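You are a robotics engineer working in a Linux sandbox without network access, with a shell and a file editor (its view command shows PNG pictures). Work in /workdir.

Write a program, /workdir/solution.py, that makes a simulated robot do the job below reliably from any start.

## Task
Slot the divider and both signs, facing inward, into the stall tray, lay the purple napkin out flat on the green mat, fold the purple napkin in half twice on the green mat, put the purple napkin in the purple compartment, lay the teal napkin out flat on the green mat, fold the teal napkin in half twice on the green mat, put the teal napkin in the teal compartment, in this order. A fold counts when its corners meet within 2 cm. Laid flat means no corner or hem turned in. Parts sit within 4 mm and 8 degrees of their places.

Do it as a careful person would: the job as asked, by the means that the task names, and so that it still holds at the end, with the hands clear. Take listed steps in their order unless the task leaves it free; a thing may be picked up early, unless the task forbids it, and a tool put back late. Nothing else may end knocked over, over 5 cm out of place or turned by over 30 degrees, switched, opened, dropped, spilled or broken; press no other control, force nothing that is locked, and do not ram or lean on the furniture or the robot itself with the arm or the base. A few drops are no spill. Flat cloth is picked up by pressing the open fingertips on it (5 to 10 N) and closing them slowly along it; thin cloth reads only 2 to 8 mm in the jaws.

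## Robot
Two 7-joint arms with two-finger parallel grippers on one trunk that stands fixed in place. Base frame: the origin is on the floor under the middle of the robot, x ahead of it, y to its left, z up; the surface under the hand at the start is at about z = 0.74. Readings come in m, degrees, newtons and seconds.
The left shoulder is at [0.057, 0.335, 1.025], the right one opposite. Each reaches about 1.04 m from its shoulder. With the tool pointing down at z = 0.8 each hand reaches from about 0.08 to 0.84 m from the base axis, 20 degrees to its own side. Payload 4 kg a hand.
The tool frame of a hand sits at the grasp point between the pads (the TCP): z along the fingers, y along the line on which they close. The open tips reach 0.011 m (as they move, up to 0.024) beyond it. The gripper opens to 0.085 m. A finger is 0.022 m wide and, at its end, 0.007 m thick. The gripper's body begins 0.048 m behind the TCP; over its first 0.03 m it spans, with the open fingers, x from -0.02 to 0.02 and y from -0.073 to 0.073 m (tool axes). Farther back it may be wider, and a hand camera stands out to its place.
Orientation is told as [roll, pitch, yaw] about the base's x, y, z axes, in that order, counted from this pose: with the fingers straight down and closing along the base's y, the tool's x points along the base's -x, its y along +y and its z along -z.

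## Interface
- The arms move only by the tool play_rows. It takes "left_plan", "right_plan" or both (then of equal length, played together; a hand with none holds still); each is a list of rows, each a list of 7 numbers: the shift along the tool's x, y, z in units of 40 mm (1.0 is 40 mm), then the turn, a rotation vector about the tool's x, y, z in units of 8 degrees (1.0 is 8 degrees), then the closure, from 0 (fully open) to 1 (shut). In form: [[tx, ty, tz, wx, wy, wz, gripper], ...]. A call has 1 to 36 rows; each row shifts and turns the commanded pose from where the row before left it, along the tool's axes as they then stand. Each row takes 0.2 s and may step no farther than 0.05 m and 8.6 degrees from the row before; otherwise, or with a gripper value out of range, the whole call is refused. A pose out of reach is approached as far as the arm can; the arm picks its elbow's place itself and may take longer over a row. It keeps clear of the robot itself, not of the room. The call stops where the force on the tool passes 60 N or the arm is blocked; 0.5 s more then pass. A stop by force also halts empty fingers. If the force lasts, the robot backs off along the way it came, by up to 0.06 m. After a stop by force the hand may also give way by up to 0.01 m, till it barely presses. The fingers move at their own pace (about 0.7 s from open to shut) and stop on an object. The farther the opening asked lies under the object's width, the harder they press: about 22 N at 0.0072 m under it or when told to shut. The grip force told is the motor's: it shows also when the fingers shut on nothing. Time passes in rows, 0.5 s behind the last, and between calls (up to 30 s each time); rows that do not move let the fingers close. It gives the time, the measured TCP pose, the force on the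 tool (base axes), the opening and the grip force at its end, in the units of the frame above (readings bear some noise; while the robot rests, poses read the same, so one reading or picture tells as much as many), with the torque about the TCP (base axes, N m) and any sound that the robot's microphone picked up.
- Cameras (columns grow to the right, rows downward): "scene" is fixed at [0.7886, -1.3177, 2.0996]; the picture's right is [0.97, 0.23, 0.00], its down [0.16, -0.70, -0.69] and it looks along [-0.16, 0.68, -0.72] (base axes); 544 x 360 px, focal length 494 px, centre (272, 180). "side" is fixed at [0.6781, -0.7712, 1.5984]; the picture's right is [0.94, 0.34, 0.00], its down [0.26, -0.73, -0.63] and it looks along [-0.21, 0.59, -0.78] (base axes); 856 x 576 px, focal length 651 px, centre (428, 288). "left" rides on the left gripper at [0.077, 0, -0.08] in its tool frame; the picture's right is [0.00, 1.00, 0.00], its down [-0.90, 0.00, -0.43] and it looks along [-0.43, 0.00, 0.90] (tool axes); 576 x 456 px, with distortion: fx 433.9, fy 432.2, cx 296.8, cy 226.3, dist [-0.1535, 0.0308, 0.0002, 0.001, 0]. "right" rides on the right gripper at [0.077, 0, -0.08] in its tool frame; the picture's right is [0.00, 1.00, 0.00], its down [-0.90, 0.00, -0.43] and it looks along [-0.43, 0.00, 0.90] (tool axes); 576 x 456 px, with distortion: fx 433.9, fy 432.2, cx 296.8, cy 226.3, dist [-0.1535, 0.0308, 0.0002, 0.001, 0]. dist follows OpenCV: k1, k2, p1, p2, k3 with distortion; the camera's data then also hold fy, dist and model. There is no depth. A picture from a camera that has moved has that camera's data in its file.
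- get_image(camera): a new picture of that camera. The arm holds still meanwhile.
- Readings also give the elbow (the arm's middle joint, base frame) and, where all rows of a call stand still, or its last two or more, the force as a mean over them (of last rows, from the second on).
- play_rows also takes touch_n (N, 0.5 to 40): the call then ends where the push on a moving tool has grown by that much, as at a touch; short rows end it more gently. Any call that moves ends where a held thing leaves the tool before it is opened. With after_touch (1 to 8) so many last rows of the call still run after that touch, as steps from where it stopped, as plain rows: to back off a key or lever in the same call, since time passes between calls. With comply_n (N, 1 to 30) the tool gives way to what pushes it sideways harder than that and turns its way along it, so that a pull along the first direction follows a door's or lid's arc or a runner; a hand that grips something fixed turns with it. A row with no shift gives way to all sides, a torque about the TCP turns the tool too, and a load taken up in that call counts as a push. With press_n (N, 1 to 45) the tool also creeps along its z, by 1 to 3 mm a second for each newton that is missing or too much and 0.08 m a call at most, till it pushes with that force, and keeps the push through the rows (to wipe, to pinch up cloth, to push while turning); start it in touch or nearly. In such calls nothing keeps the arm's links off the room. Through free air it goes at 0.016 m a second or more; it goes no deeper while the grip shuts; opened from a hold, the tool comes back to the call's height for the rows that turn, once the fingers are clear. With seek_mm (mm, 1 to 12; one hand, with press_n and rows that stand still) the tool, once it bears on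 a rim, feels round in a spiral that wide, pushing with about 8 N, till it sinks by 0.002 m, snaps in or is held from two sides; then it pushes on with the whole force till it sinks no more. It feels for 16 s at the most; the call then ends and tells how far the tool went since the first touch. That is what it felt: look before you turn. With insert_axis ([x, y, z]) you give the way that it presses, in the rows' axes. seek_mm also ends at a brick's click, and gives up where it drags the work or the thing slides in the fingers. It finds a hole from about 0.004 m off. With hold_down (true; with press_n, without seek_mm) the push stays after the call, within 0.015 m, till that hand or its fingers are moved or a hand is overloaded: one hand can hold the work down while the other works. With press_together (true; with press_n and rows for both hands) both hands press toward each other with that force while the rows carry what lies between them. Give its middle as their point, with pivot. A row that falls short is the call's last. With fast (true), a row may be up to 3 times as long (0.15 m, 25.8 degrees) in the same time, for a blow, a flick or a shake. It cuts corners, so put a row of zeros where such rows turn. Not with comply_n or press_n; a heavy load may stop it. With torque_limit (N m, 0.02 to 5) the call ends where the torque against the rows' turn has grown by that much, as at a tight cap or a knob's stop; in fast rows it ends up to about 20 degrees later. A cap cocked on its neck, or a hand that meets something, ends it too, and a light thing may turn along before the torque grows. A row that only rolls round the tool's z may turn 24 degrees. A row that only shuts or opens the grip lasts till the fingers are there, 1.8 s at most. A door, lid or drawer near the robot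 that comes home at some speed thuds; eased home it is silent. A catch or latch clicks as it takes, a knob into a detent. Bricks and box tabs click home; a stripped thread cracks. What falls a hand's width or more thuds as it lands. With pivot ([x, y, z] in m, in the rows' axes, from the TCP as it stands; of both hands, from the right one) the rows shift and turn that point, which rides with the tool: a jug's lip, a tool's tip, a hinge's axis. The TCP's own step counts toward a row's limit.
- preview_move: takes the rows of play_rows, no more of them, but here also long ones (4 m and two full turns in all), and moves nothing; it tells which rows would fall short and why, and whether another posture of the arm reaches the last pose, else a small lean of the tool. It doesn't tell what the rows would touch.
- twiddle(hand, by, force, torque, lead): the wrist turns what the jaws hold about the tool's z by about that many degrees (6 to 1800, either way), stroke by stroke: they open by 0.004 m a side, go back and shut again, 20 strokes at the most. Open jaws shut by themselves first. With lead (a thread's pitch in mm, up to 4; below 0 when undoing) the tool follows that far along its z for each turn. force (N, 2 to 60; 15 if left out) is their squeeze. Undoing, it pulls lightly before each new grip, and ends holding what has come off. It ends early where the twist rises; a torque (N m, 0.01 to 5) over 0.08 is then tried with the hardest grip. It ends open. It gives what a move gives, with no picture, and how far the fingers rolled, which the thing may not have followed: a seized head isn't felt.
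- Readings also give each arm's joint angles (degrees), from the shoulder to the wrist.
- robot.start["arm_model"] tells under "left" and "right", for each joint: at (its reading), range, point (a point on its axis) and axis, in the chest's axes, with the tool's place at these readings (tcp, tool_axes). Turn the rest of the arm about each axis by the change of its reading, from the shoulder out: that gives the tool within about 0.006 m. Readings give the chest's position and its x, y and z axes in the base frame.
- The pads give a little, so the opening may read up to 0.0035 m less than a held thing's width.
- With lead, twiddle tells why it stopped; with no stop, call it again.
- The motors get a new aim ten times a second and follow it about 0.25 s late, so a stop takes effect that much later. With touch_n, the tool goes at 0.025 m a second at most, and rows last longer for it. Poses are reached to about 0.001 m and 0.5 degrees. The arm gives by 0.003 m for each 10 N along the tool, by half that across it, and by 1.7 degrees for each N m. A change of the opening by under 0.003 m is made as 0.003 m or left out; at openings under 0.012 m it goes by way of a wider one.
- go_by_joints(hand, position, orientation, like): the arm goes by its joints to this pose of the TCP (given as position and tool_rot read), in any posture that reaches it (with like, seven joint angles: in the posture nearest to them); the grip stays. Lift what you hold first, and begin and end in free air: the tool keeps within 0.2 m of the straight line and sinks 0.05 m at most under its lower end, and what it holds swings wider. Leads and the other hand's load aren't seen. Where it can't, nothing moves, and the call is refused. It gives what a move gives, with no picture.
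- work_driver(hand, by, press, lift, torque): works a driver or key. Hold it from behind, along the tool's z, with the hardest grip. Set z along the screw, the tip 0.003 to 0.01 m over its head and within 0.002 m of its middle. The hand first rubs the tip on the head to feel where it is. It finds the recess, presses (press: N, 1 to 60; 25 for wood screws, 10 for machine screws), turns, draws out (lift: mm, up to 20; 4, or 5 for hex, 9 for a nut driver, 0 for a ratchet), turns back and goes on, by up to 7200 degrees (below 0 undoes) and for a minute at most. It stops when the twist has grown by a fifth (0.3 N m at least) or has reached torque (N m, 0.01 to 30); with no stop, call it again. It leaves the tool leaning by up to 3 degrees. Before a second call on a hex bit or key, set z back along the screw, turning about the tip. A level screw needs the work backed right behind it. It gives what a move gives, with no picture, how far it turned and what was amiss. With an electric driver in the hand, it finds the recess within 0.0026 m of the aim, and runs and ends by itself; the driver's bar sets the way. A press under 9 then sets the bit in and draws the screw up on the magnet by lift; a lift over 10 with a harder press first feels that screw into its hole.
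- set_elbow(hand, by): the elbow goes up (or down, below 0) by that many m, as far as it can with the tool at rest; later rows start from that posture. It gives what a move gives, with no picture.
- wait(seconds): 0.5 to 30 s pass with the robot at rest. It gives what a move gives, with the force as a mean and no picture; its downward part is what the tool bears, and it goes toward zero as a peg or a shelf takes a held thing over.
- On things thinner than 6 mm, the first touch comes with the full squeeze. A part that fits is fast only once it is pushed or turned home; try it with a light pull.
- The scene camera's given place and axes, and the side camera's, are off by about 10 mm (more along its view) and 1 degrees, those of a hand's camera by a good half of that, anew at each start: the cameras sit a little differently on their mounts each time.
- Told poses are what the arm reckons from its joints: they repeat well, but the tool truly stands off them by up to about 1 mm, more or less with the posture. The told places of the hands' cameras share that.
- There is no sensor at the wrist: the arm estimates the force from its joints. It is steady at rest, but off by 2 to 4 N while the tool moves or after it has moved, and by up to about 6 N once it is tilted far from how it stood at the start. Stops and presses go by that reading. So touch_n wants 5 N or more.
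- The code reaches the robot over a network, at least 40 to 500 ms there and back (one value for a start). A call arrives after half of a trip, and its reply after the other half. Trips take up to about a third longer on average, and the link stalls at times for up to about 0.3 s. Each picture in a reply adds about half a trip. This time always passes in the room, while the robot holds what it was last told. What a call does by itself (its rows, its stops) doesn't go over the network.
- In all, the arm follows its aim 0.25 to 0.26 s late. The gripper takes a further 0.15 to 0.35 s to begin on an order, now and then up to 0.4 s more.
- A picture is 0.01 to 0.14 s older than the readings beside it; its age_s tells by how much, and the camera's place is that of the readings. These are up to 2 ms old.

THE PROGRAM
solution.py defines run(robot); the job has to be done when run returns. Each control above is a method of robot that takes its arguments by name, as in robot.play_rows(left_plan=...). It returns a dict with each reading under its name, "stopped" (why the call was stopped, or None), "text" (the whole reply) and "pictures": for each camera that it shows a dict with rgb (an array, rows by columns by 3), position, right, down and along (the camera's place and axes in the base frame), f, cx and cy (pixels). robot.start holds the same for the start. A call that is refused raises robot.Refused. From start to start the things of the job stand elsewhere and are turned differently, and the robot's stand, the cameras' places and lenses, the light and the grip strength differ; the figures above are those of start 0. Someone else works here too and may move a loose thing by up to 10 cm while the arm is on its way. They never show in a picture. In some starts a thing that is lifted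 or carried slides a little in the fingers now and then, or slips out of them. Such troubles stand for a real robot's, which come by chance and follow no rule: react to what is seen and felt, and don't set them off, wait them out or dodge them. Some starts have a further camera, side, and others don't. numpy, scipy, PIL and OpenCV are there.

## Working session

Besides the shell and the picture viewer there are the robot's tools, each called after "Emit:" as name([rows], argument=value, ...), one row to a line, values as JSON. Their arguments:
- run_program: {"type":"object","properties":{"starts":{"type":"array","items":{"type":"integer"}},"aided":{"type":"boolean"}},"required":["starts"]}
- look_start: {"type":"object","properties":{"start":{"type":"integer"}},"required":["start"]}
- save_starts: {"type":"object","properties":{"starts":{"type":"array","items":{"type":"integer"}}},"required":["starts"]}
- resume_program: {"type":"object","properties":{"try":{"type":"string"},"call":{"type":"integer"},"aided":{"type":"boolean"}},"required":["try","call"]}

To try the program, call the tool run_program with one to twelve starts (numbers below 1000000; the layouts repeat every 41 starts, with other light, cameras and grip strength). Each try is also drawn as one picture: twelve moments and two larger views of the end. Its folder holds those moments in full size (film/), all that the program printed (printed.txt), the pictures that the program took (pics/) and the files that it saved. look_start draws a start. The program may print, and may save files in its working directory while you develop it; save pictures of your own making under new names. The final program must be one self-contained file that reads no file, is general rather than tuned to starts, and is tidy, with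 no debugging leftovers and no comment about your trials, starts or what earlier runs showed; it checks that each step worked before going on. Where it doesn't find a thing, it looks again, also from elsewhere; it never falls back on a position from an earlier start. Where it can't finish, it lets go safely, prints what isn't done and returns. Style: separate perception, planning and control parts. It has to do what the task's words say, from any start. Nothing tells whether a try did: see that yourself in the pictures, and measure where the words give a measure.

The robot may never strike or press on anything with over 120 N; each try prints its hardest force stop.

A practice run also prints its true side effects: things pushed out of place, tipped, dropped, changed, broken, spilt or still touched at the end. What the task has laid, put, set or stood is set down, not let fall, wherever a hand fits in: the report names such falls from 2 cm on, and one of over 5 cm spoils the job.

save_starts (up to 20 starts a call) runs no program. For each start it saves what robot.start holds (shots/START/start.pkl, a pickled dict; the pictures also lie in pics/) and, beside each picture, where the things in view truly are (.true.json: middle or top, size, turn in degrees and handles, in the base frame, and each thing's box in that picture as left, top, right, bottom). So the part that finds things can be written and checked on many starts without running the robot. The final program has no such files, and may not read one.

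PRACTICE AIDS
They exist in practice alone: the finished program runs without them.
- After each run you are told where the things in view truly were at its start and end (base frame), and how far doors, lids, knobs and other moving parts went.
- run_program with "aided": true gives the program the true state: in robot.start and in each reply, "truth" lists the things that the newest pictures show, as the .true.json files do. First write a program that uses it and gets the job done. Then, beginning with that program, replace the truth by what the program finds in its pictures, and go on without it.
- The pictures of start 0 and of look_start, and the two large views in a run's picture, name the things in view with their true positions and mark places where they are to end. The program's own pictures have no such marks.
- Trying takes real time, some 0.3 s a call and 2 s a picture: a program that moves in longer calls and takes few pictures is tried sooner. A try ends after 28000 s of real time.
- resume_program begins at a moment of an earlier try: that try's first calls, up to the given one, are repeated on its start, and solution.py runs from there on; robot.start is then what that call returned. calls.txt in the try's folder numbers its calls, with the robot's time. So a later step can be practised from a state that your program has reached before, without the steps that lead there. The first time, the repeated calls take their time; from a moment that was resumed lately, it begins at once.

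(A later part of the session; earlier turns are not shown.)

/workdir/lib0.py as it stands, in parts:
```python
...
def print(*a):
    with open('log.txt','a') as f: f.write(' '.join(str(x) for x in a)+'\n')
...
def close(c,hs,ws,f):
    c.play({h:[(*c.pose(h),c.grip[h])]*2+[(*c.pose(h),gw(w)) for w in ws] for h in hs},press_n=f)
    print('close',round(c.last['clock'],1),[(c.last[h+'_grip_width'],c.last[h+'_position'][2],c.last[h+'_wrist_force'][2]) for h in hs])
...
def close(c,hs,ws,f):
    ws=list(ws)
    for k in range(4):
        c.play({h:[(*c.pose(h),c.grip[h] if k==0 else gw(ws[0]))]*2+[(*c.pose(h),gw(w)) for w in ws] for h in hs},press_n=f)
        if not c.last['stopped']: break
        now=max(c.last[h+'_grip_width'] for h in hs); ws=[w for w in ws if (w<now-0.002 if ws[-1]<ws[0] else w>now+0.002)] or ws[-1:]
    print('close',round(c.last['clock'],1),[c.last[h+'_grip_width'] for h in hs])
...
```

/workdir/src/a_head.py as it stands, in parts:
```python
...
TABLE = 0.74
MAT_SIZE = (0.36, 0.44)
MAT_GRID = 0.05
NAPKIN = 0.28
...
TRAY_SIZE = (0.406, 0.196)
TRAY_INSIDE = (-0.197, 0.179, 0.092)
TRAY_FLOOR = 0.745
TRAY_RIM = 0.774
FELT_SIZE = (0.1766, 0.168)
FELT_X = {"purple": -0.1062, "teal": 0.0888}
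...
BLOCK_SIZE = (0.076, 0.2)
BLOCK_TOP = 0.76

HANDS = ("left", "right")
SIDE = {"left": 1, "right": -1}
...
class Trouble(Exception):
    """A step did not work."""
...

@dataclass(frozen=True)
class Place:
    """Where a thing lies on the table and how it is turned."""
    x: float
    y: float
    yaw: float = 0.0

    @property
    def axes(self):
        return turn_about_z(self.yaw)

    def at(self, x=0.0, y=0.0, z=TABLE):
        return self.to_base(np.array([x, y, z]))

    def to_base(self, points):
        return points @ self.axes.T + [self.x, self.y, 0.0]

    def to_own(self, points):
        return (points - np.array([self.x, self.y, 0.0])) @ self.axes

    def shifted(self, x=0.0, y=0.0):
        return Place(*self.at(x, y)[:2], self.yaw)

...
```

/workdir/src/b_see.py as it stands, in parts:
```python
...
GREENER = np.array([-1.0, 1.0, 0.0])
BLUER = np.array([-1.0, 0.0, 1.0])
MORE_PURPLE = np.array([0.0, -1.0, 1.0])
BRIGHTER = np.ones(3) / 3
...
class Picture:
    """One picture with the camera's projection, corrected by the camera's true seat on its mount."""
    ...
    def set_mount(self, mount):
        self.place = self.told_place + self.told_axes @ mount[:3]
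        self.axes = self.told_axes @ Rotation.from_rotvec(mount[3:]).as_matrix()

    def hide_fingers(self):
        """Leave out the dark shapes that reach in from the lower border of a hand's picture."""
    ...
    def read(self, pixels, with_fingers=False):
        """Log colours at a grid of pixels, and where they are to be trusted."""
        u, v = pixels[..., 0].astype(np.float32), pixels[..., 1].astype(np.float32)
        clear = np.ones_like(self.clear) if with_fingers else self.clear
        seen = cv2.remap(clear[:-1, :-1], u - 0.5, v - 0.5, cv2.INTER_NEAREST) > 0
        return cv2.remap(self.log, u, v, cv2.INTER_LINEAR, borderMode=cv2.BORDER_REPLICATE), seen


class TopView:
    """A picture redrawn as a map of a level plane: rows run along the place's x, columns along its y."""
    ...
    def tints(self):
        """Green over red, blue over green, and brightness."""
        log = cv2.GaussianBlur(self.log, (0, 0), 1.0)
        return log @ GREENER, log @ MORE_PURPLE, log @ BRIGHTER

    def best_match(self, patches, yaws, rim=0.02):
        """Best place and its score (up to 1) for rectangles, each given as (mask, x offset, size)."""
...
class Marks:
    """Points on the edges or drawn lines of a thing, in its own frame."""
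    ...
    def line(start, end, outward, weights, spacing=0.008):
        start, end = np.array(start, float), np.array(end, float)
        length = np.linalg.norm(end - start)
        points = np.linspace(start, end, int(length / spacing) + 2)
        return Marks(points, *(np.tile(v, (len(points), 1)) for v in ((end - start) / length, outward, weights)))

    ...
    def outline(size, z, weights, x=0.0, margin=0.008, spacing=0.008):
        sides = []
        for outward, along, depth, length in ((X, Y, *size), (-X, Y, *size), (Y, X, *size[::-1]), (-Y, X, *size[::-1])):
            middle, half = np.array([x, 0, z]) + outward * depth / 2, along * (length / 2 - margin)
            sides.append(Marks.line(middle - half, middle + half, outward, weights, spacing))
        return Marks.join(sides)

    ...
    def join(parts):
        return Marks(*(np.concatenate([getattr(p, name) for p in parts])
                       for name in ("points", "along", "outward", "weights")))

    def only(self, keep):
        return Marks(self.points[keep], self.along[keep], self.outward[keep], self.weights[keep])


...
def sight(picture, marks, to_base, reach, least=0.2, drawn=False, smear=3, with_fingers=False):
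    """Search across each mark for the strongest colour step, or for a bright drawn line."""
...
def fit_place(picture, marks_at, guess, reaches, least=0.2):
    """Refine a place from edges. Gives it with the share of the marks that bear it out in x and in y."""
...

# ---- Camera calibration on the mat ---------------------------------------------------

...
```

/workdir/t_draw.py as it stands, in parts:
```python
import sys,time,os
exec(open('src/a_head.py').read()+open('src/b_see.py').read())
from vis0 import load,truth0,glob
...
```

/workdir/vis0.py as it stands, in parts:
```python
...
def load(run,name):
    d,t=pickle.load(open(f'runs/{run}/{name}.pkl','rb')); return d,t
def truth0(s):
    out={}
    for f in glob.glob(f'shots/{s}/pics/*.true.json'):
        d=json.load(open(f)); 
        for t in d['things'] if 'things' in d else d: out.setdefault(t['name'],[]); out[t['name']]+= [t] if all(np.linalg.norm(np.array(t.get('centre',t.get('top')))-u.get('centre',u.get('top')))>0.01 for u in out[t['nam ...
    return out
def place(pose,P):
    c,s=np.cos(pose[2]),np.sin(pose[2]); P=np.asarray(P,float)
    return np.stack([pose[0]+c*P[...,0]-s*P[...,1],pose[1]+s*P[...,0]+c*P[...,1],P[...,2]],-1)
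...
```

View /workdir/v/m.png

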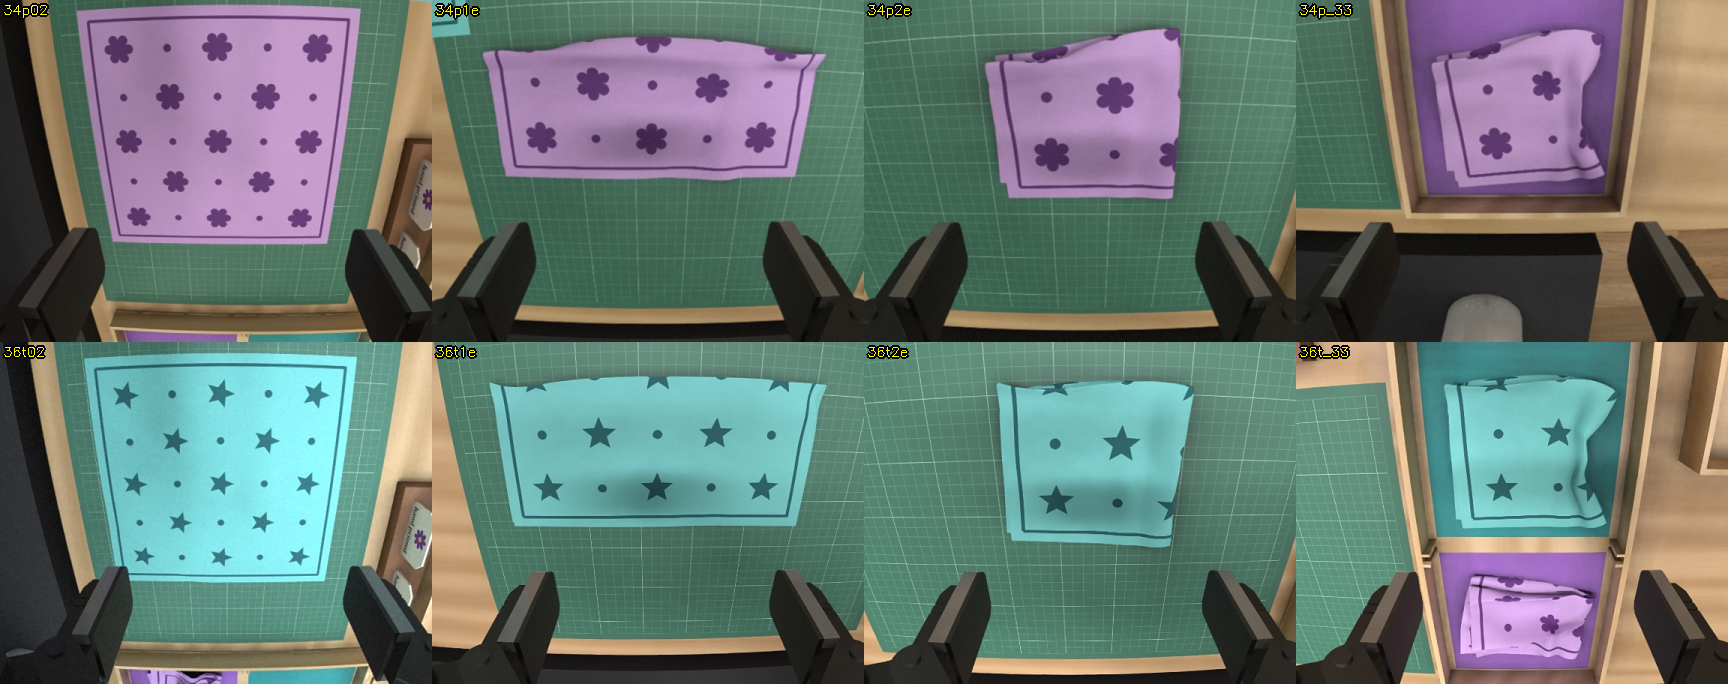

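```bash
cd /workdir
python - <<'E'
import re
s=open('src/b_see.py').read()
i=s.index('# ---- Camera calibration')
s=s[:i]+'''# ---- The mat, and the hand cameras' calibration on it --------------------------------

MAT_TINT = (0.34, -0.16)
MAT_EDGES = Marks.outline(MAT_SIZE, TABLE, BLUER)
MAT_LINES = Marks.join(
    [Marks.line([i * MAT_GRID, -0.175, TABLE], [i * MAT_GRID, 0.175, TABLE], X, BRIGHTER, 0.051) for i in range(-3, 4)]
    + [Marks.line([-0.125, j * MAT_GRID, TABLE], [0.125, j * MAT_GRID, TABLE], Y, BRIGHTER, 0.051) for j in range(-4, 5)])


def mat_mask(view):
    green, blue, _ = view.tints()
    return (green > 0.14) & (green < 0.55) & (blue < -0.02) & (blue < 0.1 - 0.4 * green)


def find_mat(picture, around, span):
    view = TopView(picture, around, span, 0.005)
    mat, score = view.best_match([(mat_mask(view), 0.0, MAT_SIZE)], np.arange(-20, 21, 2))
    return mat if score > 0.4 else None


def colour_cast(picture, mat):
    """What has to come off this camera's log colours for the mat to show its usual tint."""
    view = TopView(picture, mat, (0.24, 0.24), 0.004)
    green, blue, _ = (np.median(tint[view.seen]) for tint in view.tints())
    return np.array([MAT_TINT[0] - green, 0.0, blue - MAT_TINT[1]])


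def finger_marks(opening):
    """The outline of both open fingertips, in the tool frame."""
    tip, front, lines = FINGER['tip'], FINGER['front'], []
    for side in (-1, 1):
        pad = side * (opening / 2 + FINGER['pad'])
        lines += [Marks.line([front, pad + side * 0.002, tip], [front, pad + side * 0.005, tip], Z, -GREENER, 0.0003),
                  Marks.line([-0.007, pad, tip], [0.007, pad, tip], -side * Y, -GREENER, 0.002),
                  Marks.line([-FINGER['back'], pad, tip - 0.02], [-FINGER['back'], pad, tip - 0.004], -side * Y, -GREENER, 0.002)]
    return Marks.join(lines)


FINGER = dict(tip=0.011, front=0.011, back=0.011, pad=0.0)
DEBUG = {}


def calibrate(turned, close, mat, opening):
    """A hand camera's seat on its mount, and the mat's place.

    `turned` are pictures of the mat between which only the wrist has turned; `close` shows
    the open fingers in front of the mat.
    """
    def mat_to_base(v):
        lean = Rotation.from_rotvec([v[10], v[11], 0]).as_matrix()
        return lambda points: Place(*v[6:9]).to_base((points - TABLE * Z) @ lean.T + (TABLE + v[9]) * Z)

    prior = np.r_[np.zeros(6), mat.x, mat.y, mat.yaw, np.zeros(3)]
    doubt = np.array([0.01] * 3 + [0.02] * 3 + [1, 1, 100] + [0.0005, 0.001, 0.001])
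    values = prior
    for reach in (0.045, 0.02, 0.008, 0.004, 0.003, 0.002):
        on_mat = [sight(p, MAT_EDGES, mat_to_base(values), reach, 0.35) for p in turned]
        on_tool = []
        if reach < 0.005:
            on_mat += [sight(p, MAT_LINES, mat_to_base(values), reach, 0.025, drawn=True, smear=20) for p in turned]
            on_tool = [sight(close, finger_marks(opening), close.from_tool, reach, 0.15, with_fingers=True)]

        def misfit(v):
            for picture in turned + [close]:
                picture.set_mount(v[:6])
            return np.concatenate([s.misfit(mat_to_base(v)) for s in on_mat]
                                  + [s.misfit(close.from_tool) for s in on_tool] + [(v - prior) / doubt])

        values = least_squares(misfit, values, loss="cauchy", f_scale=max(0.6, 150 * reach),
                               x_scale=np.minimum(doubt, [0.01] * 8 + [1] * 4)).x
    agree = np.abs(misfit(values)) < 1.0
    DEBUG.update(on_tool=on_tool, on_mat=on_mat, values=values, errors=np.abs(misfit(values)))
    if agree.sum() < max(250, 0.7 * len(agree)):
        raise Trouble("the hand camera's pictures of the mat do not agree")
    return values[:6], Place(*values[6:9])


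# ---- The tray and the block ----------------------------------------------------------

FELT_WEIGHTS = {"purple": MORE_PURPLE, "teal": BLUER}


def find_tray(picture, around, span):
    view = TopView(picture, around, span, 0.005, TRAY_FLOOR)
    green, blue, _ = view.tints()
    masks = {"purple": (blue > 0.12) & (green < 0), "teal": (green > 0.4) & (green + blue > 0.36)}
    tray, score = view.best_match([(masks[c], FELT_X[c], FELT_SIZE) for c in masks], np.arange(-30, 31, 3), rim=0.012)
    return tray if score > 0.4 else None


def felt_marks(picture, tray, divided):
    """The felts' outlines as this camera sees them: where a wall hides an edge, that wall's upper edge."""
    eye, parts = tray.to_own(picture.place), []
    near, far, side = TRAY_INSIDE
    for colour, x in FELT_X.items():
        marks = Marks.outline(FELT_SIZE, TRAY_FLOOR, FELT_WEIGHTS[colour], x, margin=0.012, spacing=0.005)
        walls = [(-X, -near, TRAY_RIM), (X, far, TRAY_RIM), (Y, side, TRAY_RIM), (-Y, side, TRAY_RIM)]
        if divided:
            inward = X * np.sign(DIVIDER.seat[0] - x)
            walls.append((inward, inward @ DIVIDER.seat - DIVIDER.size[0] / 2, DIVIDER.seat[2] + DIVIDER.size[2]))
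        keep = np.ones(len(marks.points), bool)
        for outward, distance, top in walls:
            crossing = marks.points + (eye - marks.points) * ((top - marks.points[:, 2:]) / (eye[2] - marks.points[:, 2:]))
            hidden = crossing @ outward - distance
            behind = (hidden > 0) & (marks.outward @ outward > 0.5)
            marks.points[behind] = (crossing - hidden[:, None] * outward)[behind]
            keep &= (hidden < -0.003) | (marks.outward @ outward > 0.5)
        parts.append(marks.only(keep))
    return Marks.join(parts)


def fit_tray(picture, guess, divided):
    tray, support = fit_place(picture, lambda p: felt_marks(picture, p, divided), guess, (0.009, 0.004, 0.002), 0.35)
    return tray if support >= 12 else None


def find_block(picture, around, span):
    view = TopView(picture, around, span, 0.004, BLOCK_TOP)
    green, blue, value = view.tints()
    wood = view.seen & (green < -0.08) & (blue < -0.12)
    if wood.sum() < 100:
        return None
    brown = (green < -0.06) & (blue < 0.08) & (value < np.percentile(value[wood], 70) - 0.3)
    block, score = view.best_match([(brown, 0.0, BLOCK_SIZE)], np.arange(-45, 46, 3), rim=0.015)
    return block if score > 0.4 else None


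def block_marks(picture, block):
    """The block's outline against the table: its foot on the sides that face the camera, else its top."""
    marks = Marks.outline(BLOCK_SIZE, BLOCK_TOP, -BRIGHTER, margin=0.004, spacing=0.003)
    facing = np.sum((block.to_own(picture.place) - marks.points) * marks.outward, axis=1) > 0
    marks.points[facing, 2] = TABLE
    return marks


def fit_block(picture, guess):
    block, support = fit_place(picture, lambda p: block_marks(picture, p), guess, (0.008, 0.004, 0.002), 0.25)
    return block if support >= 10 else None


# ---- The napkins ---------------------------------------------------------------------

CLOTH_WEIGHTS = {"purple": MORE_PURPLE + 0.3 * BRIGHTER, "teal": BLUER + 0.5 * BRIGHTER}


def cloth_mask(view, colour, tray):
    """Where this napkin lies outside the tray, its print included."""
    green, blue, _ = view.tints()
    if colour == "purple":
        mask = (blue > 0.08) & (green < 0.05)
    else:
        mask = (green > 0.12) & (blue + 0.3 * green > MAT_TINT[1] + 0.3 * MAT_TINT[0] + 0.075)
    in_tray = np.all(np.abs(tray.to_own(view.points)[..., :2]) < np.array(TRAY_SIZE) / 2 + 0.01, axis=-1)
    return mask & ~in_tray & view.seen


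def find_napkin(picture, colour, tray, around, span):
    view = TopView(picture, around, span, 0.004)
    napkin, score = view.best_match([(cloth_mask(view, colour, tray), 0.0, (NAPKIN, NAPKIN))], np.arange(-44, 45, 2), 0.015)
    return napkin if score > 0.5 else None


def fit_napkin(picture, colour, guess):
    """A flat napkin's place, and how far its hems stray from a square (None where too little is seen)."""
    marks = Marks.outline((NAPKIN, NAPKIN), TABLE, CLOTH_WEIGHTS[colour], spacing=0.005)
    napkin, support = fit_place(picture, lambda _: marks, guess, (0.008, 0.005, 0.004), 0.2)
    hems = sight(picture, marks, napkin.to_base, 0.01, 0.2)
    if support < 15:
        return None, None
    return napkin, float(np.percentile(np.abs(hems.misfit(napkin.to_base) / hems.scale), 90))


def midline_point(picture, colour, napkin, y):
    """The point halfway between the two hems, at this y of a flat napkin."""
    middle = 0.0
    for side in (-1, 1):
        marks = Marks.line([side * NAPKIN / 2, y - 0.03, TABLE], [side * NAPKIN / 2, y + 0.015, TABLE] , side * X,
                           CLOTH_WEIGHTS[colour], 0.003)
        hem = sight(picture, marks, napkin.to_base, 0.007, 0.2)
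        if len(hem.scale) >= 5:
            middle -= side * np.median(hem.misfit(napkin.to_base) / hem.scale) / 2
    return napkin.at(middle, y)


class Packet:
    """The outline of a folded napkin, measured in the frame of `place`."""

    def __init__(self, view, mask):
        mask = cv2.morphologyEx(mask.astype(np.uint8), cv2.MORPH_OPEN, np.ones((5, 5), np.uint8))
        outlines, _ = cv2.findContours(mask, cv2.RETR_EXTERNAL, cv2.CHAIN_APPROX_NONE)
        if not outlines:
            raise Trouble("the napkin is not to be seen")
        self.mask = cv2.drawContours(np.zeros_like(mask), [max(outlines, key=cv2.contourArea)], 0, 1, -1) > 0
        self.view, self.place = view, view.place
        self.area = self.mask.sum() * view.cell ** 2
        self.whole = bool(view.seen[cv2.dilate(self.mask.astype(np.uint8), np.ones((5, 5), np.uint8)) > 0].all())
        self.middle = view.points[self.mask].mean(axis=0)

    def span_x(self, y, half=0.012):
        """Near and far end of the cloth along the line at this y."""
        return self._span(self.mask.T, self.view.ys, self.view.xs, y, half)

    def span_y(self, x, half=0.012):
        return self._span(self.mask, self.view.xs, self.view.ys, x, half)

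    def _span(self, mask, lines, steps, at, half):
        rows = mask[(np.abs(lines - at) <= half) & mask.any(axis=1)]
        if not len(rows):
            raise Trouble("the napkin is not where its outline should be")
        return (float(np.median(steps[rows.argmax(axis=1)])) - self.view.cell / 2,
                float(np.median(steps[::-1][rows[:, ::-1].argmax(axis=1)])) + self.view.cell / 2)


def packet_on_mat(picture, colour, tray, around):
    view = TopView(picture, around, (0.36, 0.44), 0.001, TABLE + 0.001)
    return Packet(view, cloth_mask(view, colour, tray))
'''
open('src/b_see.py','w').write(s)
s=open('src/a_head.py').read()
s=s.replace('''HANDS = (''','''
@dataclass(frozen=True)
class Part:
    """An upright board. Its size is thickness, length and height; places are those of its foot's middle."""
    name: str
    size: tuple
    stand: tuple
    seat: tuple


DIVIDER = Part("divider", (0.004, 0.183, 0.044), (0.022, 0.0, 0.745), (-0.009, 0.0, TRAY_FLOOR))
SIGNS = tuple(Part(name, (0.002, 0.072, 0.06), (-0.022, y, 0.746), (0.194, y, 0.76))
              for name, y in (("first sign", -0.048), ("second sign", 0.048)))

HANDS = (''')
open('src/a_head.py','w').write(s)
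E
cat > t_obj.py <<'E'
import sys,time,os,pickle
exec(open('src/a_head.py').read()+open('src/b_see.py').read())
from vis0 import load,truth0,glob
np.set_printoptions(suppress=True,linewidth=200,precision=1)
def P(r,n,mo=np.zeros(6),cast=np.zeros(3)):
    d,t=load(r,n); p=Picture(d,mo,cast)
    if 'fy' in d: p.hide_fingers()
    return p,t
def er(pl,t,k='centre',yaw=90): return None if pl is None else np.array([(pl.x-t[k][0])*1000,(pl.y-t[k][1])*1000,pl.yaw-t.get('yaw',-90)-yaw])
if __name__=='__main__':
  E={}
  for s in range(43):
    T=truth0(s); st=pickle.load(open(f'shots/{s}/start.pkl','rb')); p=Picture(st['pictures']['scene'])
    mat=find_mat(p,Place(0.55,0.05),(1.0,1.7)); tr=find_tray(p,Place(0.55,0.05),(1.0,1.7))
    E.setdefault('mat',[]).append(er(mat,T['green mat'][0],'top')); E.setdefault('tray',[]).append(er(tr,T['stall tray'][0]))
    if mat is None or tr is None: print('miss',s,mat,tr); continue
    p=Picture(st['pictures']['scene'],cast=colour_cast(p,mat))
    for c in('purple','teal'): 
        E.setdefault(c,[]).append(er(find_napkin(p,c,tr,mat,(1.2,1.4)),T[c+' napkin'][0]))
    d=T['plywood divider'][0]; b=Place(*d['centre'][:2],d['yaw']+90).shifted(-0.022)
    E.setdefault('block',[]).append(er(find_block(p,mat,(1.0,1.0)),dict(centre=(b.x,b.y),yaw=d['yaw'])))
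  for k,v in E.items():
    w=np.array([x for x in v if x is not None]); print(k,'missing',[i for i,x in enumerate(v) if x is None],'std',w.std(0),'max',abs(w).max(0),'far',[i for i,x in enumerate(v) if x is not None and np.hypot(*x[:2])>110])
E
time python t_obj.py
```

```text
mat missing [] std [14.3 16.1  1.6] max [40. 40.  8.] far []
tray missing [] std [ 17.1 106.1   0.6] max [ 65. 700.   3.] far [18]
purple missing [4, 18] std [16.7 21.1  1.8] max [42.  57.1  8. ] far []
teal missing [18] std [17.  22.4  0.9] max [49.4 72.1  2. ] far []
block missing [] std [159.1  94.4   2.2] max [708.8 461.   12. ] far [16, 17, 39]
real	0m27.899s
user	0m27.745s
sys	0m0.324s
```

```bash
cd /workdir; ls; ls src; cat src/a_head.py
```

```text
cal1.py
cal2.py
cal3.py
colstat.py
ex1.py
ex10.py
ex11.py
ex12.py
ex13.py
ex14.py
ex15.py
ex16.py
ex17.py
ex18.py
ex2.py
ex3.py
ex4.py
ex5.py
ex6.py
ex7.py
ex8.py
ex9.py
last.sh
lib0.py
meas1.py
mont.py
pics
r2.py
reach.py
runs
shots
show.sh
solution.py
src
start0
summ.py
t_cal.py
t_draw.py
t_obj.py
v
vis0.py
a_head.py
b_see.py
"""Fit out the stall tray, fold both napkins on the mat and put each in its compartment.

The file has four parts: perception (pictures to places), planning (places to tool
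paths), control (tool paths to robot calls) and the job, which chains and checks them.
Lengths are in metres and angles in degrees, in the base frame unless said otherwise.
"""
from dataclasses import dataclass

import cv2
import numpy as np
from scipy.ndimage import gaussian_filter1d
from scipy.optimize import least_squares
from scipy.spatial.transform import Rotation

# ======================================================================================
# Shapes of the things and of the robot
# ======================================================================================

TABLE = 0.74
MAT_SIZE = (0.36, 0.44)
MAT_GRID = 0.05
NAPKIN = 0.28

# The tray's own x runs from the purple end to the sign rail.
TRAY_SIZE = (0.406, 0.196)
TRAY_INSIDE = (-0.197, 0.179, 0.092)
TRAY_FLOOR = 0.745
TRAY_RIM = 0.774
FELT_SIZE = (0.1766, 0.168)
FELT_X = {"purple": -0.1062, "teal": 0.0888}
COMPARTMENT_X = {"purple": -0.104, "teal": 0.086}

# The block in which the parts stand at first; its own x runs from the signs to the divider.
BLOCK_SIZE = (0.076, 0.2)
BLOCK_TOP = 0.76


@dataclass(frozen=True)
class Part:
    """An upright board. Its size is thickness, length and height; places are those of its foot's middle."""
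    name: str
    size: tuple
    stand: tuple
    seat: tuple


DIVIDER = Part("divider", (0.004, 0.183, 0.044), (0.022, 0.0, 0.745), (-0.009, 0.0, TRAY_FLOOR))
SIGNS = tuple(Part(name, (0.002, 0.072, 0.06), (-0.022, y, 0.746), (0.194, y, 0.76))
              for name, y in (("first sign", -0.048), ("second sign", 0.048)))

HANDS = ("left", "right")
SIDE = {"left": 1, "right": -1}
FINGERS_DOWN = np.diag([-1.0, 1.0, -1.0])
FULL_OPENING = 0.085
FINGER_WIDTH = 0.022
FINGER_THICKNESS = 0.007
CAMERA_PLACE = np.array([0.077, 0.0, -0.08])
CAMERA_TILT = 25.5

X, Y, Z = np.eye(3)


class Trouble(Exception):
    """A step did not work."""


def turn_about_z(degrees):
    return Rotation.from_euler("z", degrees, degrees=True).as_matrix()


def tip_reach(opening):
    """How far the fingertips reach beyond the TCP at this opening."""
    return 0.024 - 0.0125 * (opening / FULL_OPENING) ** 3


@dataclass(frozen=True)
class Place:
    """Where a thing lies on the table and how it is turned."""
    x: float
    y: float
    yaw: float = 0.0

    @property
    def axes(self):
        return turn_about_z(self.yaw)

    def at(self, x=0.0, y=0.0, z=TABLE):
        return self.to_base(np.array([x, y, z]))

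    def to_base(self, points):
        return points @ self.axes.T + [self.x, self.y, 0.0]

    def to_own(self, points):
        return (points - np.array([self.x, self.y, 0.0])) @ self.axes

    def shifted(self, x=0.0, y=0.0):
        return Place(*self.at(x, y)[:2], self.yaw)

    def distance(self, other):
        return float(np.hypot(self.x - other.x, self.y - other.y))
```

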